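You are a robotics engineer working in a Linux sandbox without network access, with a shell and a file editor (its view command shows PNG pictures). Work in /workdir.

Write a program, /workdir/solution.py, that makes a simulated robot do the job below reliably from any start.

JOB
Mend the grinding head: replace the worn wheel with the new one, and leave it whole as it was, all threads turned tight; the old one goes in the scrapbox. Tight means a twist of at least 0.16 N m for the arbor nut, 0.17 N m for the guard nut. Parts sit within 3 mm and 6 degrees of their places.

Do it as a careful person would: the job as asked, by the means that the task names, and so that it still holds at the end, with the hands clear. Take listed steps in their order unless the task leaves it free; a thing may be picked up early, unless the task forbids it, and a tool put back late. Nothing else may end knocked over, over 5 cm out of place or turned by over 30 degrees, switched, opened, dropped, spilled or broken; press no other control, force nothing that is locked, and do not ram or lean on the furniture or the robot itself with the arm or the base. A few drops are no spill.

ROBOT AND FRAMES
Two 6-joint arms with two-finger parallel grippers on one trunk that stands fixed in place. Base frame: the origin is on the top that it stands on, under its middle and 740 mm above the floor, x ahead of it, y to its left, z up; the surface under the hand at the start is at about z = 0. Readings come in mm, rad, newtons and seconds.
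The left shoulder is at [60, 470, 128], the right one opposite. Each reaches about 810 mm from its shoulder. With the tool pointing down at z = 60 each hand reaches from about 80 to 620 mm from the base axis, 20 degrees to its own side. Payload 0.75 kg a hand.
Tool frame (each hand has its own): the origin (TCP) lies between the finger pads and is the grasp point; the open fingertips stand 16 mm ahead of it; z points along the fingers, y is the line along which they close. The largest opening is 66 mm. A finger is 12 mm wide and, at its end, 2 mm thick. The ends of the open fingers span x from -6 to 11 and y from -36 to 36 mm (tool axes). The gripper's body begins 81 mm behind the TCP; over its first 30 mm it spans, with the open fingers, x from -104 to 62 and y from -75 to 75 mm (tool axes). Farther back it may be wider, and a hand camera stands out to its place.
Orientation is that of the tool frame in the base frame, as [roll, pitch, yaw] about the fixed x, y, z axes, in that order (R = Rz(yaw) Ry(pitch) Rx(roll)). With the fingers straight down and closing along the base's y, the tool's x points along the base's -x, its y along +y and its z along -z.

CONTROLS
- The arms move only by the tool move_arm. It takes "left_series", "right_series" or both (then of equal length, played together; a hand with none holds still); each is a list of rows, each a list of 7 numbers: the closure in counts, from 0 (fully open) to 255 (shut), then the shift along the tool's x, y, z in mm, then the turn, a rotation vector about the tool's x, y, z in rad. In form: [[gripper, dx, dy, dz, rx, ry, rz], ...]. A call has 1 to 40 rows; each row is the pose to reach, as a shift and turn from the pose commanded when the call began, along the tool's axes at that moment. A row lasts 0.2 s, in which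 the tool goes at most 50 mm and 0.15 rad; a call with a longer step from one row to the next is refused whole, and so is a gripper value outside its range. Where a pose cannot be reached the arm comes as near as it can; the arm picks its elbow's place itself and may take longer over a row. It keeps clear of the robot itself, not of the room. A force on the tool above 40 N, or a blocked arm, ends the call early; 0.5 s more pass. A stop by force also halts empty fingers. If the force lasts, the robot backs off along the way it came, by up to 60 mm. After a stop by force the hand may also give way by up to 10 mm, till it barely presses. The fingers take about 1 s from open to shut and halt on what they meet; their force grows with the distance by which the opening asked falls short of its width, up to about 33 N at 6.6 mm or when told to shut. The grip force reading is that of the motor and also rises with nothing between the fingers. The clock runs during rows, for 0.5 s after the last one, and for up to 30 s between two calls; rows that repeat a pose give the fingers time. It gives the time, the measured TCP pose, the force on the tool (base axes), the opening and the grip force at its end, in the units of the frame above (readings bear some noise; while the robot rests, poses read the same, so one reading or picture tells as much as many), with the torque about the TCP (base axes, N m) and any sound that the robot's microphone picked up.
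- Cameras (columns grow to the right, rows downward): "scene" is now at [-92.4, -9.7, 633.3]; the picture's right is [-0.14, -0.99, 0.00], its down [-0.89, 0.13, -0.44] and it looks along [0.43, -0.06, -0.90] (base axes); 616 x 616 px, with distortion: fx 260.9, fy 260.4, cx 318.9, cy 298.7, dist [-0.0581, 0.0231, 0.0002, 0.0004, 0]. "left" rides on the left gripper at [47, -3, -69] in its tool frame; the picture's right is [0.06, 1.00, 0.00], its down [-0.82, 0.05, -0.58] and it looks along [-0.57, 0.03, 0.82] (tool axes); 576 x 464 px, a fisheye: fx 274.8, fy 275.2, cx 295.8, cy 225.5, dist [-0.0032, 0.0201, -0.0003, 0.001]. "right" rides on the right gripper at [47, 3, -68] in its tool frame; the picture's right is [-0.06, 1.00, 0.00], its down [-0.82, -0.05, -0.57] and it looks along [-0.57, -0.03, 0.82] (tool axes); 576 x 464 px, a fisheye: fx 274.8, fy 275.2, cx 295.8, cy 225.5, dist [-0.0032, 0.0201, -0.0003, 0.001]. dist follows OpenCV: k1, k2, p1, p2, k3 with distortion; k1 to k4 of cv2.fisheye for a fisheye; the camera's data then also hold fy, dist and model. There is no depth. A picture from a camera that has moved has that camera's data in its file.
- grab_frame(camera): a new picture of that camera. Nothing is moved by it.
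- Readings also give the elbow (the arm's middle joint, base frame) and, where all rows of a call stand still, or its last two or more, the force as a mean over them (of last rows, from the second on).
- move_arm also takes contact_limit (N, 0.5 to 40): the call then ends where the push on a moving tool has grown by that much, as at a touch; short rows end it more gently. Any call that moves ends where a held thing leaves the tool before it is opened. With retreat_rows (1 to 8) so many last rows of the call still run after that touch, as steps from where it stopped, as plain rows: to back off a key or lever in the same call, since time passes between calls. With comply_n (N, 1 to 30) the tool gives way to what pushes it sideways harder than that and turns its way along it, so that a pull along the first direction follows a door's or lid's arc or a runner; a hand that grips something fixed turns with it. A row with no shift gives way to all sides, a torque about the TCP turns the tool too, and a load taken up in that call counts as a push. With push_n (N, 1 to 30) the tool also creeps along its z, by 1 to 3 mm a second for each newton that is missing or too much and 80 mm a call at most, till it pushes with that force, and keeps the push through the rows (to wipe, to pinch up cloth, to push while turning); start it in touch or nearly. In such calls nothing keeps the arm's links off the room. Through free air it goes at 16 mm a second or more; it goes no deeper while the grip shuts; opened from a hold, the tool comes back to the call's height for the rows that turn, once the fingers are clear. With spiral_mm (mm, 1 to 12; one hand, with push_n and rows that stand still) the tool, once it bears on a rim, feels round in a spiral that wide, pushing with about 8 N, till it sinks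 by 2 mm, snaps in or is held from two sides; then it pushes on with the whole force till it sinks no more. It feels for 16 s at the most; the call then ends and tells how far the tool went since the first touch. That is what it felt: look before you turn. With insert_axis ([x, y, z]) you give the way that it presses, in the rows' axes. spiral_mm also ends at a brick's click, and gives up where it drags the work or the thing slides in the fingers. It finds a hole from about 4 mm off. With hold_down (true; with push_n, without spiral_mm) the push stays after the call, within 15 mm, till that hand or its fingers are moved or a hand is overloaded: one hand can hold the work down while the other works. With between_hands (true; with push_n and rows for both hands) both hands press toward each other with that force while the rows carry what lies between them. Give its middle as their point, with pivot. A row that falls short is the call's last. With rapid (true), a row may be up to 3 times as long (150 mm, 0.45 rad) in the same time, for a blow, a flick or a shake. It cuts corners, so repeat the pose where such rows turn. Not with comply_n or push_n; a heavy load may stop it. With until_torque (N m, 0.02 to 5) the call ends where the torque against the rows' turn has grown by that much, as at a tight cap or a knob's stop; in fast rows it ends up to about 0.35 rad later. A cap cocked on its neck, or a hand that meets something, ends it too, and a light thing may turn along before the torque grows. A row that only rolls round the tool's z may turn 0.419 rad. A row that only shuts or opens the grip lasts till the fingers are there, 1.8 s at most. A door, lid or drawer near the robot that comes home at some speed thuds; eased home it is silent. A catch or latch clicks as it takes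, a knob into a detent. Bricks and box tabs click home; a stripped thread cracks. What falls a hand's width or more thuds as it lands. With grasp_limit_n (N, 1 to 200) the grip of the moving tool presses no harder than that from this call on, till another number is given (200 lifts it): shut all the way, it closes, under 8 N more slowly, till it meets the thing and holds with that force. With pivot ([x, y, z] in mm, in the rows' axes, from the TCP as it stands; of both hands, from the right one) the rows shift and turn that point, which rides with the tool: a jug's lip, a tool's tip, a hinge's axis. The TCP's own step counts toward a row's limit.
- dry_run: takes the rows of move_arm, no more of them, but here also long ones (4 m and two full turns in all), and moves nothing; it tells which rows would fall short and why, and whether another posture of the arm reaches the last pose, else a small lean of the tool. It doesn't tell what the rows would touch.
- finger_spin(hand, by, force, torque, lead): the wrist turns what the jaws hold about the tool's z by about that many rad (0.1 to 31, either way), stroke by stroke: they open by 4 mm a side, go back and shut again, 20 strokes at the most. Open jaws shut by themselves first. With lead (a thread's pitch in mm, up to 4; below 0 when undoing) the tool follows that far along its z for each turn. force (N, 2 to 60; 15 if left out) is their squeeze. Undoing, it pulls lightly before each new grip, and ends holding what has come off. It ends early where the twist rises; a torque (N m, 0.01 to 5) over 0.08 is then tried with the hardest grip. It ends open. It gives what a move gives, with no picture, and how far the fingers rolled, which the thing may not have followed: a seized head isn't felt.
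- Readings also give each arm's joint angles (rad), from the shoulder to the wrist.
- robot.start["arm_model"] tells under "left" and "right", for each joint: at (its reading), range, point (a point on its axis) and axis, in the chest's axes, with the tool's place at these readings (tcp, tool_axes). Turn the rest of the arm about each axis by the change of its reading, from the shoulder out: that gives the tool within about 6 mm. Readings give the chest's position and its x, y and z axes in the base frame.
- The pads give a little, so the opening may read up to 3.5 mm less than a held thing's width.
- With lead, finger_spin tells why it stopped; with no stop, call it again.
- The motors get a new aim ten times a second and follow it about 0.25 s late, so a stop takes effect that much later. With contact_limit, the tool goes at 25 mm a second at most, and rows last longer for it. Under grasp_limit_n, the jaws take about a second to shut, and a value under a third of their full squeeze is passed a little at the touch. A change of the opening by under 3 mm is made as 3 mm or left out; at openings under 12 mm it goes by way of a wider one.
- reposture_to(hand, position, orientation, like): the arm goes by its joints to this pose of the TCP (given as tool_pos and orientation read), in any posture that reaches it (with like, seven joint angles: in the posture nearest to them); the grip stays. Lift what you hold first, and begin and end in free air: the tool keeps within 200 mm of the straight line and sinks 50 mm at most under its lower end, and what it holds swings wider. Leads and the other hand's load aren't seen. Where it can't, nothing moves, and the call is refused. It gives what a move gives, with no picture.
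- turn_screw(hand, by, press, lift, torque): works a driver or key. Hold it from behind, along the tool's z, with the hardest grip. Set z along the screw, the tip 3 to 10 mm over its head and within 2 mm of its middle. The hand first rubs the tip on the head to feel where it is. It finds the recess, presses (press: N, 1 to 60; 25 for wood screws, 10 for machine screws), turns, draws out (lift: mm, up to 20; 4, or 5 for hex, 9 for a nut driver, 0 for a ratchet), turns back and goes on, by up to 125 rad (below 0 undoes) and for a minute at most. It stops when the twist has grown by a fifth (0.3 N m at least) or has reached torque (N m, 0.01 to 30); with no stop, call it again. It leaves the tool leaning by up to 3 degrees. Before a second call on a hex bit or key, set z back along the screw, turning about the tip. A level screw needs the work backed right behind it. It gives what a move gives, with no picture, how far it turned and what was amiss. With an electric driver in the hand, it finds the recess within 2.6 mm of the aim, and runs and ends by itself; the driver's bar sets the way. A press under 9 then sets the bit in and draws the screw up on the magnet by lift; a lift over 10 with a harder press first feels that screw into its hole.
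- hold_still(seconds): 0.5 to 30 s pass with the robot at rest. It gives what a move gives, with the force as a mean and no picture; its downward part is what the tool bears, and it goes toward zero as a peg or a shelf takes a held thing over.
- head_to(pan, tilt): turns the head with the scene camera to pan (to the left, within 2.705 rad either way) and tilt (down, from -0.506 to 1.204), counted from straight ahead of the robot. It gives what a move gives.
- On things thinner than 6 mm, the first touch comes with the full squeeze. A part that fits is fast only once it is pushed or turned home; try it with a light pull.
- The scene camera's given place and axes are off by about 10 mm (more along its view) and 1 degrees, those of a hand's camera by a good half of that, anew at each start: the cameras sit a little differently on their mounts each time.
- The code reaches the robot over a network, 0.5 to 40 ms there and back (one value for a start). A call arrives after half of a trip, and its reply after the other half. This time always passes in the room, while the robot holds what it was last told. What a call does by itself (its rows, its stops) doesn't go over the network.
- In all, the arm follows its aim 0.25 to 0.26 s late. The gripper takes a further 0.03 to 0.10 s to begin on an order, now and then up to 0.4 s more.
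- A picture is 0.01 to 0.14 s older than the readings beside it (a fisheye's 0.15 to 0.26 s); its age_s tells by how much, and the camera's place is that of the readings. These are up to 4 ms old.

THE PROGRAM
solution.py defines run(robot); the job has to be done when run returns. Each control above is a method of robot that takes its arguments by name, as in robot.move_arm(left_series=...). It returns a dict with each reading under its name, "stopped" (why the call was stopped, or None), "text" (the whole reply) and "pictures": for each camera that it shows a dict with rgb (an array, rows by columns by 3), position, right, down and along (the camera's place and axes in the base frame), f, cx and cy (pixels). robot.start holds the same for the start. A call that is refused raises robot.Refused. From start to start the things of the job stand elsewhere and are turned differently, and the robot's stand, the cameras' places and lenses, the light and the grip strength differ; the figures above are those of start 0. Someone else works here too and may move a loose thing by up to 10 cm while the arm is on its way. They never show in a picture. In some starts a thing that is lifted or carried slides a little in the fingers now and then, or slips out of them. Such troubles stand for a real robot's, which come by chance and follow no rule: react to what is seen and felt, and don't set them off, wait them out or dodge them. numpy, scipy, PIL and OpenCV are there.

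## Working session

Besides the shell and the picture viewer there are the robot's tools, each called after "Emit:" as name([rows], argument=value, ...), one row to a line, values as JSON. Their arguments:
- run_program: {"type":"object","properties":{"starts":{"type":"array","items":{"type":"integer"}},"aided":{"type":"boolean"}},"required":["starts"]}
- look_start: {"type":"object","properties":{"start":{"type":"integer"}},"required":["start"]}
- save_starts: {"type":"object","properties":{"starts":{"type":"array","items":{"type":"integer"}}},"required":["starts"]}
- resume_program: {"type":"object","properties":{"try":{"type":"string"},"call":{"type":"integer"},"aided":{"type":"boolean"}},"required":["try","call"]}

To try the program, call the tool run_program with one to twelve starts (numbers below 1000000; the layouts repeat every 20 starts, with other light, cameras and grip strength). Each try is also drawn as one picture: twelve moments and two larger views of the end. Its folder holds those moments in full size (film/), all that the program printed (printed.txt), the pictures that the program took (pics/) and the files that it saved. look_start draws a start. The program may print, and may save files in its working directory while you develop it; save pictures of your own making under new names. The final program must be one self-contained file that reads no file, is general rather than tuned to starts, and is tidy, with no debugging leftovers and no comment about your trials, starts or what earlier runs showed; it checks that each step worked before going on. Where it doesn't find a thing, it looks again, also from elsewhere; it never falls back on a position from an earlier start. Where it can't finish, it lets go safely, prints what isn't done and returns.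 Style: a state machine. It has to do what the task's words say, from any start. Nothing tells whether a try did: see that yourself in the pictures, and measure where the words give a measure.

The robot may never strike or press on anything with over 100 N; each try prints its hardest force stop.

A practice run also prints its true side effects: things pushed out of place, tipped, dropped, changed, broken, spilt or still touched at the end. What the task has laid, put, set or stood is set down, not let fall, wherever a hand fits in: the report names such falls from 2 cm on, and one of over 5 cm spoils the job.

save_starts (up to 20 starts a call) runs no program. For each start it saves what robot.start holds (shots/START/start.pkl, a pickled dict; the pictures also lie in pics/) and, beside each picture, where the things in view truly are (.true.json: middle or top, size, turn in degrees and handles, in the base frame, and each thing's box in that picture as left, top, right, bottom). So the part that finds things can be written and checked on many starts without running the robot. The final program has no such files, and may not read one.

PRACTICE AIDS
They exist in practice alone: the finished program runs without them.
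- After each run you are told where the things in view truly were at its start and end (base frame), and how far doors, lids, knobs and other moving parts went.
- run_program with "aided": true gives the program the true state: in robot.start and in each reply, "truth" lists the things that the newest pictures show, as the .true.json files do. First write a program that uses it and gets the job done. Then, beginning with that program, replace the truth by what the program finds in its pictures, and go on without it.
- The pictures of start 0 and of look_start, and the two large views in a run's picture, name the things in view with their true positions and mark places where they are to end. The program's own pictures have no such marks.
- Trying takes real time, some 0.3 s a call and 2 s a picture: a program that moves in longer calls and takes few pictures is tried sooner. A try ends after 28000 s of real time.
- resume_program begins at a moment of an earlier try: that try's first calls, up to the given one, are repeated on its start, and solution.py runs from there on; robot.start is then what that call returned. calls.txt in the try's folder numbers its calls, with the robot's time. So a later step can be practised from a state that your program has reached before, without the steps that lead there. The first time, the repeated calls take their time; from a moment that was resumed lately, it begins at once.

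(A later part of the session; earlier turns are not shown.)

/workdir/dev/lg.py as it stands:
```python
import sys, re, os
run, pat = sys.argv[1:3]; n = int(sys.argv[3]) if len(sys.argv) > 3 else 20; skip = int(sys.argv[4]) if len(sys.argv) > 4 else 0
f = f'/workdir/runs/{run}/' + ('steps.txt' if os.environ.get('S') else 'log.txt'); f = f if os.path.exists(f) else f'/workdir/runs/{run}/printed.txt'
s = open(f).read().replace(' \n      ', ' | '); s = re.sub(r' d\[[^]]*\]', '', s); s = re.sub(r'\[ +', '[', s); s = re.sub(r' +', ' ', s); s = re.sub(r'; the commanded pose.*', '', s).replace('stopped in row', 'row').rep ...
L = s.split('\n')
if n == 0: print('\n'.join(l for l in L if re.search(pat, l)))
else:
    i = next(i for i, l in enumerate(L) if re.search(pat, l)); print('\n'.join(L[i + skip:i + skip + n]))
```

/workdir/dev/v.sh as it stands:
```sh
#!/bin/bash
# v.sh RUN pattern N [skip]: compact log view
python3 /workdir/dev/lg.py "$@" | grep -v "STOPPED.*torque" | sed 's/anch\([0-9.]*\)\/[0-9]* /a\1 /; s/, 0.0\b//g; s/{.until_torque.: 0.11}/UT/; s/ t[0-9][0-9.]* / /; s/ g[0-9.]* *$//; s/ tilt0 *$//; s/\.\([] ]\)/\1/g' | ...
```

```bash
cd /workdir; dev/v.sh 019_start0 '== worn' 6; dev/v.sh 019_start2 '== worn' 12;  dev/v.sh 019_start15 '== worn' 16
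```

```text
== worn wheel in the scrapbox c253 real634 cpu50
 look31 c257 R[4.2 2.6 107.6] yaw50 tilt0.5 F[2.1, 5.5, 1.3] o65.9 a0.71 | wowh 104/126 [-0.2 -0.1 45.4 -0.2 0.6 -0] te[0.1 0 -0.4]
 look32 c261 R[-1.3 0.7 71] yaw50 tilt0.6 F[2.2, 7.1, 0.8] o65.9 a0.43 | wowh 97/122 [-0.4 -0.1 48.4 -0.4 0.6 0] te[0.3 0 -3.4]
 look33 c266 R[2.4 2.4 114] yaw50 tilt0.2 F[-2.4, -7.5, -2.0] o54.9 a0.61 | wowh 130/145 [2.5 0 19.2 0.1 0.5 0] te[0.1 -0.6 -2.8]
 look34 c268 R[3.3 1.9 110.1] yaw50 tilt0.7 F[-1.6, -2.6, -0.3] o54.9 a0.63 | wowh 128/143 [2.5 0 19.2 0 0.4 0] te[0.3 0 -2] tilt1 
 look35 c270 R[3 1.7 111.4] yaw50 tilt1.4 F[-2.5, -3.5, -1.5] o54.9 a0.59 | wowh 134/145 [2.5 0 19.1 0.1 0.5 0] te[0.6 -0.7 -2.3] tilt1 
== worn wheel in the scrapbox c253 real667 cpu55
 look32 c257 R[-0.7 2.6 109.5] yaw50 tilt1.0 F[3.5, 9.0, 1.2] o66.0 a0.78 | wowh 105/126 [-0.2 -0.1 45.6 -0.4 0.3 -0] te[0.1 0.1 -0.6]
 look33 c260 R[0.8 0.9 69.1] yaw50 tilt0.0 F[2.8, 7.5, 1.1] o66.0 a0.76 | wowh 92/114 [-0.3 -0.3 45.2 -0.8 0.5 0] te[0.2 0.2 -0.2]
 STOPPED 263 row 9 (right hand): the held thing left the tool
worn wheel in the scrapbox: the worn wheel slipped out of the fingers
the right arm does not reach that far
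== worn wheel in the scrapbox c264 real688 cpu56
 recognise worn wheel True [26.4 5.8 13.7 0 0 -0] te[-26.4 -5.8 31.3]
worn wheel in the scrapbox: there is no room for the hand at the worn wheel
== worn wheel in the scrapbox c268 real697 cpu58
worn wheel in the scrapbox: there is no room for the hand at the worn wheel
== worn wheel in the scrapbox c268 real697 cpu58
== worn wheel in the scrapbox c260 real672 cpu58
 look34 c264 R[3.7 3.3 110.8] yaw50 tilt0.3 F[0.5, 2.1, 1.4] o66.0 a0.71 | wowh 96/123 [-0.1 -0.1 45.5 -0.3 0.1 0] te[0 0.1 -0.4]
 look35 c268 R[1.5 3.1 71.9] yaw50 tilt0.3 F[-0.1, 1.2, 1.7] o66.0 a0.73 | wowh 91/115 [-0.2 -0.3 45.4 -0.7 0.5 -0] te[0.1 0.2 -0.3]
 look36 c272 R[0.1 -1 108.2] yaw50 tilt0.8 F[-0.9, -1.0, -3.0] o55.0 a0.67 | wowh 128/144 [1 0 16 -0.1 0.5 -0] te[0.4 -0.2 -1.2] tilt1 
 look37 c274 R[0.2 -1.4 110.2] yaw50 tilt0.8 F[0.4, -0.6, -3.0] o55.0 a0.65 | wowh 119/143 [1 0 16.1 0 0.4 -0] te[0.4 0.1 -1.1] tilt1 
worn wheel in the scrapbox: there is no room for the hand to set the worn wheel down
== worn wheel in the scrapbox c275 real699 cpu60
worn wheel in the scrapbox: there is no room for the hand to set the worn wheel down
== worn wheel in the scrapbox c276 real700 cpu60
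worn wheel in the scrapbox: there is no room for the hand to set the worn wheel down
== worn wheel in the scrapbox c276 real700 cpu60
worn wheel in the scrapbox: there is no room for the hand to set the worn wheel down
== worn wheel in the scrapbox c276 real700 cpu60
worn wheel in the scrapbox: there is no room for the hand to set the worn wheel down
== worn wheel in the scrapbox c276 real701 cpu60
worn wheel in the scrapbox: there is no room for the hand to set the worn wheel down
```

```bash
cd /workdir; dev/v.sh 019_start6 '== flange off' 12; dev/v.sh 019_start6 '== new wheel' 12; dev/v.sh 019_start6 '== right guard nut on' 14; dev/v.sh 019_start1 'does not sit' 7 -3
```

```text
== flange off c255 real651 cpu49
 look28 c258 L[-0.5 -5 116.1] yaw-50 tilt0.3 F[2.3, -4.1, 0.6] o66.0 a0.72 | fl 79/95 [0.1 0.1 65.6 0.2 -0.6 0] te[0 0 -0.6]
 look29 c262 L[2.5 -1.2 90] yaw-50 tilt0.1 F[0.1, -0.9, 1.3] o52.0 a0.73 | fl 70/94 [0.1 -0.1 65.2 0.3 -0.8 0] te[0 0.2 -0.2]
 look30 c268 L[0.7 -1.2 112.9] yaw-50 tilt0.5 F[-0.1, -0.1, -2.9] o34.5 a0.76 | fl 69/86 [1.7 -0.1 18.4 0 -0.4 -0] te[-0.5 -0.2 -0.6]
 STOPPED 269 row 5 (left hand): the held thing left the tool
flange off: the flange slipped out of the fingers
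== flange off c271 real675 cpu51
 look31 c273 L[-36.9 0.6 185] yaw-0 tilt1.3 F[1.9, -4.8, 1.1] o66.0 a0.69 | fl 69/78 [-0.2 0.2 66.6 0.1 -0.6 0] te[0.3 -0.1 -1.6]
 look32 c276 L[0.9 -1.3 122] yaw-49 tilt1.6 F[-0.2, -0.5, 2.2] o66.0 a0.68 | fl 74/93 [0.2 0.3 65.5 0.7 -0.6 0] te[-0.1 -0.2 -0.5]
 look33 c279 L[1.2 -1.3 88.7] yaw-50 tilt0.3 F[0.0, -2.0, 2.2] o52.0 a0.71 | fl 73/90 [0.2 0.1 65.3 0.3 -0.9 -0] te[-0.1 -0.1 -0.3]
 look34 c285 L[0.4 0.6 110.2] yaw-50 tilt0.2 F[0.6, 0.5, -2.9] o34.2 a0.76 | fl 63/84 [2.1 -0.1 17.2 -0.1 -0.2 -0] te[0 -0.2 -0]
 look35 c287 L[-118.5 0.3 48.2] yaw-90 tilt0.2 F[0.6, -1.5, 0.4] o34.2 a0.40 | fl 53/86 [2.1 -0.1 17.2 -0.1 0 0] te[0.6 -0.4 -0]
== new wheel on c362 real824 cpu68
 look50 c366 L[-92.3 -98.5 62.2] yaw-170 tilt0.3 F[0.8, -1.9, 2.1] o66.0 a0.46 | newh 142/161 [-93.1 -96.1 -0.1 0 0 -0] te[0.1 0.1 0.3]
 look51 c370 L[-94.8 -95.8 26.4] yaw-170 tilt0.2 F[0.7, -1.7, 1.8] o66.0 a0.40 | newh 122/159 [-93.4 -96.3 0 0 -0.1 -0] te[0.4 0.3 0.2]
 STOPPED 378 row 8 (left hand): the held thing left the tool
new wheel on: the new wheel slipped out of the fingers
== new wheel on c380 real853 cpu69
 recognise new wheel True [-88.1 -98.9 0 0 0 -0] te[0.1 -0.1 0.2]
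 look52 c387 L[-91 -98.3 62.7] yaw-160 tilt0.4 F[0.2, -1.6, 0.7] o66.0 a0.53 | newh 142/160 [-87.9 -98.5 -0.3 0 0 -0] te[-0.1 -0.5 0.5]
 look53 c389 L[-90.7 -97.4 21.2] yaw-160 tilt0.5 F[0.5, -1.6, 1.7] o66.0 a0.44 | newh 118/155 [-88.2 -98.8 -0.2 0 0 -0] te[0.2 -0.2 0.4]
 look54 c396 L[-91.2 -95.7 53.6] yaw-160 tilt0.6 F[-1.4, -0.1, -3.3] o55.2 a0.44 | newh 82/146 [2.4 0 17.6 0.2 0.6 0] te[0 -0.1 -0.8] tilt1 
 look55 c398 L[-91.2 -96.7 57.2] yaw-160 tilt0.5 F[0.6, 1.3, -3.9] o55.2 a0.43 | newh 82/146 [2.4 0 17.5 0.2 0.5 0] te[0 -0.1 -0.5] tilt1 
 look56 c400 L[-1.4 -2.5 116.8] yaw-130 tilt0.9 F[0.8, -1.4, 0.9] o55.2 a0.67 | newh 86/143 [2.5 0 17.5 0 0.8 0] te[-0.1 0.8 -2.1] tilt1 
== right guard nut on c559 real1178 cpu82
 look83 c563 R[-40.4 -175 53.3] yaw-20 tilt0.2 F[0.4, 0.6, 1.8] o66.0 a0.61 | rigunu 65/70 [-41.2 -174.4 -0.1 0 0 160.4] te[0.2 0.4 1]
 look84 c565 R[-39.2 -175.5 23.1] yaw-19 tilt0.1 F[1.1, 1.1, 1.5] o40.0 a0.53 | rigunu 69/74 [-41.1 -174.8 -0.2 0 0 160.4] te[0.1 0.8 1]
 look85 c569 R[-38.9 -174.5 52.1] yaw-20 tilt0.5 F[0.1, 0.8, -3.3] o22.5 a0.59 | rigunu 45/45 [2 -0.1 17 0 0.1 0] te[-0.1 1 0.8]
 look86 c571 R[1.2 -73 153.4] yaw-20 tilt0.7 F[1.4, 1.4, 1.3] o22.5 a0.82 | rigunu 41/43 [2 -0.1 17 0.1 0.1 0] te[0.7 -0.7 0.5]
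 look87 c574 R[2 -75.1 148.1] yaw-20 tilt0.3 F[-2.8, -4.8, -2.6] o22.5 a0.83 | rigunu 40/42 [2.1 -0.1 17 0.1 0.1 0] te[0.9 -0.6 0.8]
 lower over -0.4 142.4:1 139.3:1 133.9:-0 132.8:-8 132.9:-1 132.7:1 132.8:10 132.8:3 R[1.4 -74.8 132.8] yaw-20 tilt0.3 F[0.6, 3.3] o22.5
 look88 c586 R[0.2 -76 155.6] yaw-20 tilt0.1 F[0.8, 2.2, -1.5] o32.5 a0.84 | rigunu 69/72 [-0.3 -73.9 115.1 0.1 -0.3 0] te[0.4 0 0.7]
 look89 c590 R[1.1 -74.4 155.8] yaw-135 tilt0.4 F[2.1, 6.3, 1.2] o40.5 a0.69 | rigunu 60/74 [-0.5 -73.8 115.8 0.2 -1.2 -0] te[0.7 -0.1 0]
 look90 c592 R[1.4 -74 137] yaw-135 tilt0.3 F[0.7, 0.8, 2.0] o40.5 a0.68 | rigunu 56/74 [-0.6 -73.8 115.7 0.5 -1.8 0] te[0.8 -0.2 0.1]
 STOPPED 615 row 9 (right hand): the force on the tool passed its limit at 60 N (the readings are from after the stop)
right guard nut on: the right arm was stopped: row 9 (right hand): the force on the tool passed its limit at 60 N (the readings are from after the stop)
== right guard nut on c616 real1285 cpu85
 look91 c619 R[-0.5 -74.4 164.1] yaw-135 tilt1.4 F[2.6, 6.9, 1.8] o40.5 a0.69 | rigunu 38/53 [-0.1 -74.1 110.4 0.3 -0.3 -0] te[0.1 0.1 2.5]
 look58 c359 L[-2.6 -2 108] yaw-130 tilt0.7 F[0.5, -1.8, 0.1] o34.3 a0.78 | fl 76/84 [3.3 0.1 15.5 -0.1 0.6 -0] te[-0.4 0.6 -1.5] tilt1 
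 lower over 1.1 100.1:0 93.0:0 87.2:2 83.5:2 81.6:11 81.6:10 L[-2.1 -2.3 81.6] yaw-129 tilt0.5 F[0.4, -1.1, 9.7] o34.3
 look59 c373 L[-3.3 -0.8 95.1] yaw-129 tilt0.6 F[0.2, 1.4, -2.4] o44.4 a0.67 | fl 53/86 [0.9 0.5 69 -0.3 0.6 0] te[-1 -0.5 -4]
flange on: the flange does not sit right
== flange on c374 real891 cpu73
 look60 c376 L[1.7 0.4 180.4] yaw-0 tilt0.5 F[-2.2, 3.6, -2.3] o66.1 a0.76 | fl 40/74 [0.9 0.5 69 -0.3 0.6 0] te[-1 -0.5 -4] tilt0 NOT OK
 look61 c378 L[-68.2 18.6 178.8] yaw0 tilt0.5 F[0.3, -2.6, 0.7] o66.1 a0.72 | fl 49/65 [0.1 0 65.3 0.4 -0.2 0] te[0 0 -0.3]
```

```bash
cd /workdir; ls; wc -l src/*.py dev/dbg.py; cat dev/build.sh; cat dev/v.sh; cat src/a_geom.py src/b_parts.py
```

```text
__pycache__
dev
pics
runs
shots
solution.py
src
src_012b
start0
view
   91 src/a_geom.py
  162 src/b_parts.py
  260 src/c_vision.py
  249 src/d_arm.py
  328 src/e_cell.py
  404 src/f_job.py
  104 dev/dbg.py
 1598 total
#!/bin/bash
# build.sh [resume checkpoint] [until state]
cd /workdir; cat src/*.py dev/dbg.py > solution.py
echo "RESUME = '$1'; UNTIL = '$2'" >> solution.py
python3 -m py_compile solution.py
#!/bin/bash
# v.sh RUN pattern N [skip]: compact log view
python3 /workdir/dev/lg.py "$@" | grep -v "STOPPED.*torque" | sed 's/anch\([0-9.]*\)\/[0-9]* /a\1 /; s/, 0.0\b//g; s/{.until_torque.: 0.11}/UT/; s/ t[0-9][0-9.]* / /; s/ g[0-9.]* *$//; s/ tilt0 *$//; s/\.\([] ]\)/\1/g' | cut -c1-${W:-210}
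"""Changes the wheel of the grinding head.

All work is done in the frame of the head: origin on the bench under the arbor, y along the guard, z up (mm).
The hand cameras fit edge models of the parts; that tells where the parts are and corrects the arms' readings.
"""
import cv2
import numpy as np
from scipy.spatial.transform import Rotation

# ---------------------------------------------------------------- geometry

DOWN = np.diag([-1.0, 1.0, -1.0])
UP = np.array([0.0, 0.0, 1.0])


class Trouble(Exception):
    """A step did not work."""


def rot(vector):
    return cv2.Rodrigues(np.asarray(vector, float))[0]


def rotvec(matrix):
    return Rotation.from_matrix(matrix).as_rotvec()


def pose(rotation, position):
    out = np.eye(4)
    out[:3, :3], out[:3, 3] = rotation, position
    return out


def at(x, y, z, yaw=0.0):
    return pose(rot([0, 0, yaw]), [x, y, z])


def spun(frame, angle):
    return pose(rot([0, 0, angle]) @ frame[:3, :3], frame[:3, 3])


def twist(x):
    return pose(rot(x[3:6]), x[:3])


def untwist(frame):
    return np.r_[frame[:3, 3], rotvec(frame[:3, :3])]


def inv(frame):
    return pose(frame[:3, :3].T, -frame[:3, :3].T @ frame[:3, 3])


def apply(frame, points):
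    return np.asarray(points, float) @ frame[:3, :3].T + frame[:3, 3]


def shifted(frame, x=0.0, y=0.0, z=0.0):
    return pose(frame[:3, :3], frame[:3, 3] + [x, y, z])


def hand_down(position, yaw):
    return pose(rot([0, 0, yaw]) @ DOWN, position)


def heading(frame):
    """Turn about the vertical of a part, or of a tool that points down."""
    return np.arctan2(-frame[0, 1], frame[1, 1])


def tilt(frame):
    return np.arccos(min(1.0, abs(frame[2, 2])))


def wrap(angle):
    return (angle + np.pi) % (2 * np.pi) - np.pi


def norm(vectors):
    return np.sqrt(np.einsum('...i,...i', vectors, vectors))


def difference(target, frame):
    return np.r_[target[:3, 3] - frame[:3, 3], rotvec(target[:3, :3] @ frame[:3, :3].T)]


def apart(one, other):
    """Distance along the bench."""
    return norm(one[:2, 3] - other[:2, 3])


# ---------------------------------------------------------------- shapes of the parts

COLOURS = {'wood': (150, 112, 62), 'lit wood': (188, 140, 78), 'green': (98, 115, 92), 'orange': (190, 68, 24), 'black': (42, 40, 38),
           'steel': (128, 120, 102), 'screw': (170, 165, 150), 'brass': (135, 95, 18), 'worn': (70, 60, 52),
           'faded': (62, 66, 70), 'pink': (215, 130, 130), 'blue': (55, 100, 140), 'red': (120, 24, 20),
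           'hole': (40, 32, 25), 'paper': (215, 210, 195), 'unknown': (0, 0, 0)}
MATERIALS = list(COLOURS)
LOG_COLOURS = np.log(np.array(list(COLOURS.values())) + 8.0)
WOOD, UNKNOWN = MATERIALS.index('wood'), MATERIALS.index('unknown')


class Block:
    def __init__(self, material, low, high):
        self.material, self.low, self.high = MATERIALS.index(material), np.array(low, float), np.array(high, float)

    def span(self, origin, rays):
        a, b = (self.low - origin) / rays, (self.high - origin) / rays
        return np.minimum(a, b).max(1), np.maximum(a, b).min(1)

    def outline(self, eye):
        points, tangents = [], []
        flat = self.high[2] - self.low[2] < 0.5
        for axis in range(3 - flat):
            length = self.high[axis] - self.low[axis]
            count = int(np.clip(length / 3.7 + 0.13, 2, 40))
            for first in (self.low, self.high):
                for second in (self.low, self.high):
                    line = np.tile(first, (count, 1))
                    line[:, (axis + 2) % 3] = second[(axis + 2) % 3]
                    line[:, axis] = self.low[axis] + length * (np.arange(count) + 0.5) / count
                    if not flat or line[0, 2] == self.high[2]:
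                        points.append(line)
                        tangents.append(np.tile(np.eye(3)[axis], (count, 1)))
        return np.vstack(points), np.vstack(tangents)

    def cloud(self):
        ticks = [np.linspace(low, high, int((high - low) / 8) + 2) for low, high in zip(self.low, self.high)]
        points = np.stack(np.meshgrid(*ticks), -1).reshape(-1, 3)
        return points[((points == self.low) | (points == self.high)).any(1)]


class Round:
    """An upright cylinder, or a cone where the top has a radius of its own."""

    def __init__(self, material, radius, bottom, top, x=0.0, y=0.0, top_radius=None):
        self.material, self.radius, self.bottom, self.top = MATERIALS.index(material), radius, bottom, top
        self.middle = np.array([x, y], float)
        self.slope = 0.0 if top_radius is None else (top_radius - radius) / (top - bottom)
        self.low, self.high = np.r_[self.middle - radius, bottom], np.r_[self.middle + radius, top]

    def radius_at(self, z):
        return self.radius + self.slope * (z - self.bottom)

    def span(self, origin, rays):
        low, high = (self.bottom - origin[2]) / rays[:, 2], (self.top - origin[2]) / rays[:, 2]
        offset, radius, growth = origin[:2] - self.middle, self.radius_at(origin[2]), self.slope * rays[:, 2]
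        a = rays[:, 0] ** 2 + rays[:, 1] ** 2 - growth ** 2
        b = rays[:, :2] @ offset - radius * growth
        root = np.sqrt(b * b - a * (offset @ offset - radius ** 2))
        enter = np.where((a > 0) | (growth > 0), (-b - root) / a, -np.inf)
        leave = np.where((a > 0) | (growth < 0), (-b + root) / a, np.inf)
        return np.maximum(np.minimum(low, high), enter), np.minimum(np.maximum(low, high), leave)

    def surface(self, angle, z):
        angle, z = np.broadcast_arrays(angle, z)
        radius = self.radius_at(z)
        return np.c_[self.middle[0] + radius * np.cos(angle), self.middle[1] + radius * np.sin(angle), z]

    def outline(self, eye):
        points, tangents = [], []
        angles = np.linspace(0, 2 * np.pi, int(np.clip(self.radius * 3.3 + 0.137, 12, 60)), endpoint=False)
        for z in (self.top, self.bottom)[:1 + (self.top - self.bottom > 0.5)]:
            points.append(self.surface(angles, z))
            tangents.append(np.c_[-np.sin(angles), np.cos(angles), 0 * angles])
        count = int((self.top - self.bottom) / 2.3 + 0.137)
        if count:
            heights = self.bottom + (self.top - self.bottom) * (np.arange(count) + 0.5) / count
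            offset = eye[:2] - self.middle
            aside = np.arccos(np.clip(self.radius_at(eye[2]) / (norm(offset) + 1e-6), -1, 1))
            for angle in np.arctan2(offset[1], offset[0]) + np.array([-aside, aside]):
                points.append(self.surface(angle, heights))
                tangents.append(np.tile([self.slope * np.cos(angle), self.slope * np.sin(angle), 1], (count, 1)))
        return np.vstack(points), np.vstack(tangents)

    def cloud(self):
        angles, heights = np.meshgrid(np.linspace(0, 2 * np.pi, int(self.radius) + 5),
                                      np.linspace(self.bottom, self.top, int((self.top - self.bottom) / 8) + 2))
        return self.surface(angles.ravel(), heights.ravel())


def timber(low, high):
    """A wooden block; it stands out from the bench only by its brighter top."""
    return [Block('wood', low, high), Block('lit wood', [*low[:2], high[2]], [*high[:2], high[2] + 0.01])]


POST_Y = 74.0
STUD_TOP = 127.0
SPINDLE_TOP = 90.0
PLATE_TOP = 13.7
BOARD_TOP = 10.0
REST_ON_BOARD = at(40, 0, BOARD_TOP)
GUARD_ON_REST = at(-1, 0, 64)
BOX_FLOOR = 4.0
THREAD_TURNS = 6.2

HEAD = [Block('green', [-54.3, -99, 0], [54.3, 99, PLATE_TOP]), Round('green', 36, PLATE_TOP, 34, top_radius=32),
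        Block('unknown', [-54.5, -48, 0], [-53.3, 48, 12.7]), Block('unknown', [30, -9, 15], [52, 9, 32]),
        Round('steel', 18, 39, 45), Round('steel', 8, 45, 72), Round('steel', 5, 72, SPINDLE_TOP),
        *[Round('screw', 4.5, PLATE_TOP, 15.4, x, y) for x in (-43.2, 43.2) for y in (-88.2, 88.2)],
        *[Round('steel', 8.9, PLATE_TOP, 105, 0, y) for y in (-POST_Y, POST_Y)],
        *[Round('unknown', 3, 105, STUD_TOP, 0, y) for y in (-POST_Y, POST_Y)]]
GUARD = [Block('orange', [-15.9, -90, 0], [15.9, 90, 5]), Round('orange', 41.8, -2.8, 0),
         Round('black', 6.7, 5, 16), Round('black', 12.7, 16, 28), Round('black', 12.7, 28, 30.3, top_radius=10.8),
         Block('unknown', [0, -42, -60], [12, -38, -3]), Block('unknown', [0, 38, -60], [12, 42, -3]),
         Block('unknown', [12, -40, -60], [30, -28, -3]), Block('unknown', [12, 28, -60], [30, 40, -3]),
         Block('unknown', [28, -30, -60], [42, 30, -3])]
GUARD_NUT = [Round('black', 8.3, 0, 5.9), Round('black', 12.2, 5.9, 16.3), Round('black', 3.7, 16.3, 16.31)]
ARBOR_NUT = [Round('brass', 10, 0, 7.5), Round('brass', 15, 7.5, 17.5), Round('brass', 5.8, 17.5, 17.51)]
FLANGE = [Round('steel', 18, 0, 10), Round('steel', 8.8, 10, 10.01)]
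WORN_WHEEL = [Round('worn', 27.5, 0, 19.9), Round('faded', 19.5, 19.9, 19.95), Round('faded', 8.6, 19.95, 19.96)]
NEW_WHEEL = [Round('pink', 28, 0, 19.5), Round('blue', 19.3, 19.5, 19.55), Round('hole', 8.5, 19.55, 19.6)]
SCRAPBOX = [Block('red', [-60, -60, 0], [60, 60, BOX_FLOOR]),
            *[Block('red', [x - 2, -60, 0], [x + 2, 60, 35]) for x in (-58, 58)],
            *[Block('red', [-60, y - 2, 0], [60, y + 2, 35]) for y in (-58, 58)],
            *[Block('unknown', [x - 0.2, -45, 0], [x + 0.2, 45, 30]) for x in (-60.2, 60.2)],
            *[Block('unknown', [-45, y - 0.2, 0], [45, y + 0.2, 30]) for y in (-60.2, 60.2)]]
BOARD = [*timber([-110, -115, 0], [110, 115, BOARD_TOP]),
         *[Round('unknown', 2.5, BOARD_TOP, 18, -76, y) for y in (26, 76)]]
REST = timber([-26, -66, 0], [-19, 66, 20]) + timber([-18, -66, 0], [18, -50, 64]) + timber([-18, 50, 0], [18, 66, 64])
LEAFLET = [Block('paper', [0, -210, 0], [1, 210, 297])]
LEAFLET_LEAN = twist([0, 0, 0, 0, 0.47, 0])
TRUNK = [Round('unknown', 40, 0, 110)]


class Part:
    """A thing with its shape and its pose: in the head's frame, or in the tool's frame of the arm that holds it."""

    def __init__(self, name, solids, place=None):
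        self.name, self.solids, self.pose = name, solids, place
        self.holder, self.seated, self.lost = None, False, False
        self.cloud = np.vstack([solid.cloud() for solid in solids])
        self.top = self.cloud[:, 2].max()


class Piece(Part):
    """A part that the hands take.

    level: its height on the head. pin: the top of the pin that it slides over. width: what the fingers close on.
    grip: the height of the grasp point over its origin. pitch: that of its thread, if it has one.
    """

    def __init__(self, name, solids, y, level, pin, width, grip, pitch=0.0):
        super().__init__(name, solids, at(0, y, level))
        self.seat, self.pin, self.width, self.grip, self.pitch = self.pose, pin, width, grip, pitch
        self.seated, self.round, self.gripped = True, solids is not GUARD, None

    def over_seat(self):
        return shifted(self.seat, z=self.pin + 4 - self.seat[2, 3])

    def landing(self):
        """Where it comes to rest when it is slid over its pin: a nut does so on the start of its thread."""
        return shifted(self.seat, z=THREAD_TURNS * self.pitch)
```

```bash
cd /workdir; cat src/c_vision.py
```

```text
# ---------------------------------------------------------------- pictures

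FINGER_EDGES = np.array([[[6.2, 0, 16], [-0.8, 0, 16]], [[-3.1, 0.35, 11.75], [-25.5, 6.6, -50.2]],
                         [[9.05, 3.45, 12.45], [16.8, 20.4, -26.25]], [[9.95, 6.5, -43.1], [16.15, 7.35, -49.7]],
                         [[12.7, 7.6, -55.55], [5.2, 7.35, -55.6]], [[-18.85, 7.75, -62.2], [-18.95, 7.75, -68.5]]])
FINGER_EDGE_POINTS = (6, 30, 20, 8, 8, 8)
FINGER_EDGE_SIDES = (1, 1, -1, 1, 1, 1)
FINGER_OUTLINE = np.array([[8.5, 0, 16], [-1.7, 0, 16], [-26, 6.6, -51], [-26, 7, -57], [-19, 7.7, -62], [-19, 8, -72],
                           [0, 20, -85], [18, 28, -72], [18, 28, -59], [25, 28, -52], [24, 28, -44], [18.5, 24, -35]])
HUE_FIRST = np.eye(3) - 0.2
FAINT = 0.5


class View:
    """One picture, with its lens and the camera's pose as the robot reads it."""

    def __init__(self, picture):
        self.image = cv2.GaussianBlur(picture['rgb'].astype(np.float32), (0, 0), 0.8)
        self.focal = np.array([picture['f'], picture['fy']])
        self.centre = np.array([picture['cx'], picture['cy']])
        self.dist, self.fisheye = np.array(picture['dist']), picture['model'] == 'fisheye'
        axes = np.array([picture['right'], picture['down'], picture['along']]).T
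        self.read_pose = pose(Rotation.from_matrix(axes).as_matrix(), picture['position'])
        self.camera = self.read_pose
        self.free = np.zeros(self.image.shape[:2], np.uint8)
        self.free[4:-4, 4:-4] = 1

    def stretch(self, r):
        k, r2 = self.dist, r * r
        return 1 + r2 * (k[0] + r2 * (k[1] + (r2 * (k[2] + r2 * k[3]) if self.fisheye else 0)))

    def project(self, points):
        side = norm(points[..., :2]) + 1e-9
        angle = np.arctan2(side, points[..., 2])
        r = angle if self.fisheye else np.tan(np.minimum(angle, 1.2))
        return points[..., :2] * (r * self.stretch(r) / side)[..., None] * self.focal + self.centre

    def rays(self, pixels):
        flat = (np.asarray(pixels, float) - self.centre) / self.focal
        r = seen = norm(flat) + 1e-9
        for _ in range(8):
            r = seen / self.stretch(r)
        angle = r if self.fisheye else np.arctan(r)
        return np.concatenate([flat * (np.sin(angle) / seen)[..., None], np.cos(angle)[..., None]], -1)

    def on_level(self, pixels, z):
        rays, eye = self.rays(pixels) @ self.camera[:3, :3].T, self.camera[:3, 3]
        return eye + rays * ((z - eye[2]) / np.minimum(rays[..., 2], -1e-3))[..., None]

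    def normals(self, points, tangents):
        pixels = self.project(points)
        along = self.project(points + 0.05 * tangents) - pixels
        along /= norm(along)[:, None] + 1e-12
        return pixels, np.c_[-along[:, 1], along[:, 0]]

    def sensitivity(self, points, normals):
        """How far an edge moves across itself, in pixels, for each mm that its point moves."""
        here = self.project(points)
        return np.stack([((self.project(points + step) - here) * normals).sum(1) / 1e-3
                         for step in np.eye(3) * 1e-3], 1)

    def hide_fingers(self, mount, opening):
        self.free[:] = 0
        cv2.circle(self.free, tuple(int(c) for c in self.centre), 280, 1, -1)
        self.free[:4] = self.free[-30:] = self.free[:, :4] = self.free[:, -4:] = 0
        outline = np.linspace(FINGER_OUTLINE, np.roll(FINGER_OUTLINE, -1, 0), 8, axis=1).reshape(-1, 3)
        for side in (-1, 1):
            pixels = self.project(apply(inv(mount), (outline + [0, opening / 2, 0]) * [1, side, 1]))
            cv2.fillPoly(self.free, [pixels.round().astype(np.int32)], 0)
            cv2.polylines(self.free, [pixels.round().astype(np.int32)], True, 0, 7)

    def is_free(self, pixels):
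        return sample(self.free, pixels[None], cv2.INTER_NEAREST)[0] > 0

    def find_edges(self, pixels, normals, steps, reach):
        """Offset across each edge to the best change of colour like steps (zero: any change), and how good it is."""
        offsets = np.arange(-reach - 3, reach + 4)
        profile = sample(self.image, pixels[:, None] + offsets[None, :, None] * normals[:, None])
        slope = norm(profile[:, 4:-2] - profile[:, 2:-4])
        shade = np.log(profile + 8) @ HUE_FIRST
        change = (shade[:, 5:-1] + shade[:, 6:] - shade[:, :-6] - shade[:, 1:-5]) / 2
        score = np.where(steps.any(1)[:, None], likeness(change, steps[:, None]), 1) * np.clip(slope / 15, 0, 1)
        score[:, 1:-1] *= (slope[:, 1:-1] >= slope[:, :-2]) & (slope[:, 1:-1] >= slope[:, 2:])
        score[:, [0, -1]] = 0
        best = np.clip(np.argmax(score * np.exp(-0.5 * (offsets[3:-3] / reach) ** 2), 1), 1, 2 * reach - 1)
        before, top, after = (slope[np.arange(len(best)), best + i] for i in (-1, 0, 1))
        fine = np.clip(0.5 * (before - after) / np.minimum(before - 2 * top + after, -1e-9), -1, 1)
        return best - reach + fine, score[np.arange(len(best)), best]


def sample(image, pixels, mode=cv2.INTER_LINEAR):
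    return cv2.remap(image, pixels.astype(np.float32), None, mode, borderMode=cv2.BORDER_REPLICATE)


def likeness(change, steps):
    """How well each change of shade agrees with the expected step of colour, from 0 to 1."""
    wanted = steps @ HUE_FIRST
    size = norm(wanted) + 1e-9
    along = (change * wanted).sum(-1) / size
    return np.clip(along / size / 0.6, 0, 1) * np.clip((along / (norm(change) + 1e-6) - 0.3) / 0.5, 0, 1)


def same_hue(one, other):
    change = one - other
    return norm(change - change.mean(-1, keepdims=True)) < 0.3


def robust_step(jacobian, offsets, scores, reach, state, stiffness):
    """The change of state that brings the edges onto those found, held by the prior's stiffness; and its spread."""
    step = np.zeros(len(state))
    for scale in np.maximum(reach / np.array([1, 2, 4, 6, 6]), 0.7):
        weights = scores / (1 + ((offsets - jacobian @ step) / scale) ** 2) ** 2 / max(1, scale) ** 2
        spread = np.linalg.inv(jacobian.T @ (jacobian * weights[:, None]) + stiffness)
        step = spread @ (jacobian.T @ (weights * offsets) - stiffness @ state)
    return step, spread


def fit_mount(view, given, opening):
    """The camera's true pose in the tool's frame, from the edges of the open fingers; and the share that fits."""
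    lines = [(np.linspace(*edge + [0, opening / 2, 0], count) * [1, side, 1],
              np.tile((edge[1] - edge[0]) * [1, side, 1] * side * inward, (count, 1)) / norm(edge[1] - edge[0]))
             for side in (-1, 1) for edge, count, inward in zip(FINGER_EDGES, FINGER_EDGE_POINTS, FINGER_EDGE_SIDES)]
    points, tangents = (np.vstack(column) for column in zip(*lines))
    local = apply(inv(given), points)
    _, normals = view.normals(local, tangents @ given[:3, :3])
    shade = np.log(cv2.GaussianBlur(view.image.mean(2), (0, 0), 2.5) + 10)
    gradient = np.dstack([cv2.Sobel(shade, -1, 1, 0), cv2.Sobel(shade, -1, 0, 1)])
    shifts = np.mgrid[-13:13.1:1, -13:13.1:1, -24:24.1:2].reshape(3, -1).T
    contrast = (sample(gradient, view.project(local[None, ::2] - shifts[:, None])) * normals[::2]).sum(2)
    state = np.r_[shifts[np.clip(contrast, -1, 0.8).mean(1).argmax()], 0, 0, 0]
    stiffness = np.diag(np.array([8, 8, 15, 0.012, 0.012, 0.012]) ** -2.0)
    for reach in (7, 5, 4, 3, 3):
        mount = given @ twist(state)
        local = apply(inv(mount), points)
        pixels, normals = view.normals(local, tangents @ mount[:3, :3])
        offsets, scores = view.find_edges(pixels, normals, np.full((len(points), 3), 0.7), reach)
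        inside = view.is_free(pixels) & (norm(pixels - view.centre) < 282)
        moves = view.sensitivity(local, normals)
        jacobian = -np.c_[moves, np.cross(local, moves)]
        state = state + robust_step(jacobian, offsets, scores * inside, reach, state, stiffness)[0]
    return given @ twist(state), np.mean(((np.abs(offsets) < 0.7) & (scores > 0.2))[inside])


def cast(parts, frames, rays):
    """Material and distance of what each ray from the camera meets first; frames are the parts' poses as it sees them."""
    material, distance = np.full(len(rays), WOOD), np.full(len(rays), np.inf)
    with np.errstate(all='ignore'):
        for part, frame in zip(parts, frames):
            origin, local = inv(frame)[:3, 3], rays @ frame[:3, :3]
            for solid in part.solids:
                enter, leave = solid.span(origin, local)
                nearer = (enter <= leave) & (enter > 0) & (enter < distance)
                material[nearer], distance[nearer] = solid.material, enter[nearer]
    return material, distance


def visible_edges(view, parts, frames, shown, masked=True):
    """Points on the edges of the shown parts that the picture should show, and the colours on their two sides."""
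    points, tangents, owner, crease = [], [], [], []
    for index in shown:
        frame = frames[index]
        for solid in parts[index].solids:
            if solid.material not in (WOOD, UNKNOWN):
                line, along = solid.outline(inv(frame)[:3, 3])
                points.append(apply(frame, line))
                tangents.append(along @ frame[:3, :3].T)
                owner += [index] * len(line)
                crease += list((line[:, 2] > parts[index].top - 0.2) & masked)
    points = np.vstack(points)
    pixels, normals = view.normals(points, np.vstack(tangents))
    inside = view.is_free(pixels) | (not masked)
    points, pixels, normals, owner, crease = (np.asarray(a)[inside] for a in (points, pixels, normals, owner, crease))
    beside = pixels[:, None] + np.array([-2.5, -0.25, 0.25, 2.5])[None, :, None] * normals[:, None]
    material, distance = (a.reshape(-1, 4) for a in cast(parts, frames, view.rays(beside.reshape(-1, 2))))
    keep = ((material[:, 0] == material[:, 1]) & (material[:, 2] == material[:, 3]) & (material != UNKNOWN).all(1)
            & ((material[:, 1] != material[:, 2]) | crease) & (distance[:, 1:3].min(1) > 0.975 * norm(points) - 1))
    return points[keep], pixels[keep], normals[keep], LOG_COLOURS[material[keep, 1:3]], owner[keep]


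def search(view, part, postures, middle, radius):
    """Poses, best first, at which the picture shows edges like the part's: its postures, shifted along the bench."""
    shade = (np.log(view.image + 8) @ HUE_FIRST).astype(np.float32)
    tile = np.mgrid[-30:30:2.5, -30:30:2.5].reshape(2, -1).T
    found = []
    for posture in postures:
        centre = apply(posture, part.cloud).mean(0)
        for corner in np.mgrid[30:shade.shape[1]:60, 30:shade.shape[0]:60].reshape(2, -1).T:
            spots = view.on_level(corner + tile, centre[2])
            spots = spots[norm(spots[:, :2] - middle[:2]) < radius]
            if len(spots) == 0:
                continue
            place = shifted(posture, *spots.mean(0) - centre)
            edges = visible_edges(view, [part], [inv(view.camera) @ place], [0], masked=False)
            if len(edges[0]) < 8:
                continue
            points, _, normals, sides, _ = (a[::len(a) // 60 + 1] for a in edges)
            steps = sides[:, 1] - sides[:, 0]
            pixels = view.project(np.float32(points + ((spots - spots.mean(0)) @ view.camera[:3, :3])[:, None]))
            before, after = sample(shade, pixels - 2 * normals), sample(shade, pixels + 2 * normals)
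            credible = (norm(steps) > FAINT) | (same_hue(before, sides[:, 0]) & same_hue(after, sides[:, 1]))
            free = sample(view.free, pixels, cv2.INTER_NEAREST)
            scores = (likeness(after - before, steps) * credible * free).sum(1)
            scores = scores / (0.7 * free.sum(1) + 0.3 * len(points))
            found.append((scores.max(), shifted(posture, *spots[scores.argmax()] - centre)))
    return [place for score, place in sorted(found, key=lambda item: -item[0]) if score > 0.2]


class Fit:
    """Moves the camera and the loose parts until the edges of the shown parts lie on those in the picture.

    poses gives each part's pose: in the head's frame, or in the camera's for the part named as held.
    loose gives for each part that may move its spread along and about its own axes.
    """

    def __init__(self, view, poses, shown, loose, camera_spread, reaches, held=None, first_guess=None):
        parts = list(poses)
        movers = list(loose)
        stiffness = np.diag(np.concatenate([np.zeros(6)] + [np.array(loose[p], float) ** -2.0 for p in movers]))
        stiffness[:6, :6] = np.linalg.inv(camera_spread)
        state = np.zeros(len(stiffness))
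        if first_guess is not None:
            state[:6] = first_guess
        self.found, self.expected = dict.fromkeys(parts, 0), dict.fromkeys(parts, 0)
        spread = np.linalg.inv(stiffness)
        for reach in (*reaches, None):
            self.shift, self.spread = state[:6], spread[:6, :6]
            self.camera = view.camera @ twist(self.shift)
            self.poses = dict(poses)
            self.poses.update({p: poses[p] @ twist(state[6 * i + 6:6 * i + 12]) for i, p in enumerate(movers)})
            frames = [self.poses[p] if p is held else inv(self.camera) @ self.poses[p] for p in parts]
            points, pixels, normals, sides, owner = visible_edges(view, parts, frames, [parts.index(p) for p in shown])
            if len(points) < 8:
                return
            offsets, scores = view.find_edges(pixels, normals, sides[:, 1] - sides[:, 0], reach or 3)
            if reach is None:
                break
            moves = view.sensitivity(points, normals)
            jacobian = np.zeros((len(points), len(state)))
            jacobian[:, :6] = -np.c_[moves, np.cross(points, moves)]
            if held in poses:
                jacobian[owner == parts.index(held), :6] = 0
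            for i, part in enumerate(movers):
                mine, frame = owner == parts.index(part), frames[parts.index(part)]
                local = moves[mine] @ frame[:3, :3]
                jacobian[mine, 6 * i + 6:6 * i + 12] = np.c_[local, np.cross(apply(inv(frame), points[mine]), local)]
            step, spread = robust_step(jacobian, offsets, scores, reach, state, stiffness)
            state = state + step
        good = (np.abs(offsets) < 1.3) & (scores > 0.3)
        self.marks = pixels, offsets, scores
        for index, part in enumerate(parts):
            self.found[part], self.expected[part] = int(good[owner == index].sum()), int((owner == index).sum())

    def evidence(self, part):
        return self.found[part] - 0.35 * self.expected[part]

    def share(self, *parts):
        """The share of these parts' edges that were found."""
        return sum(self.found[p] for p in parts) / (sum(self.expected[p] for p in parts) + 8)
```

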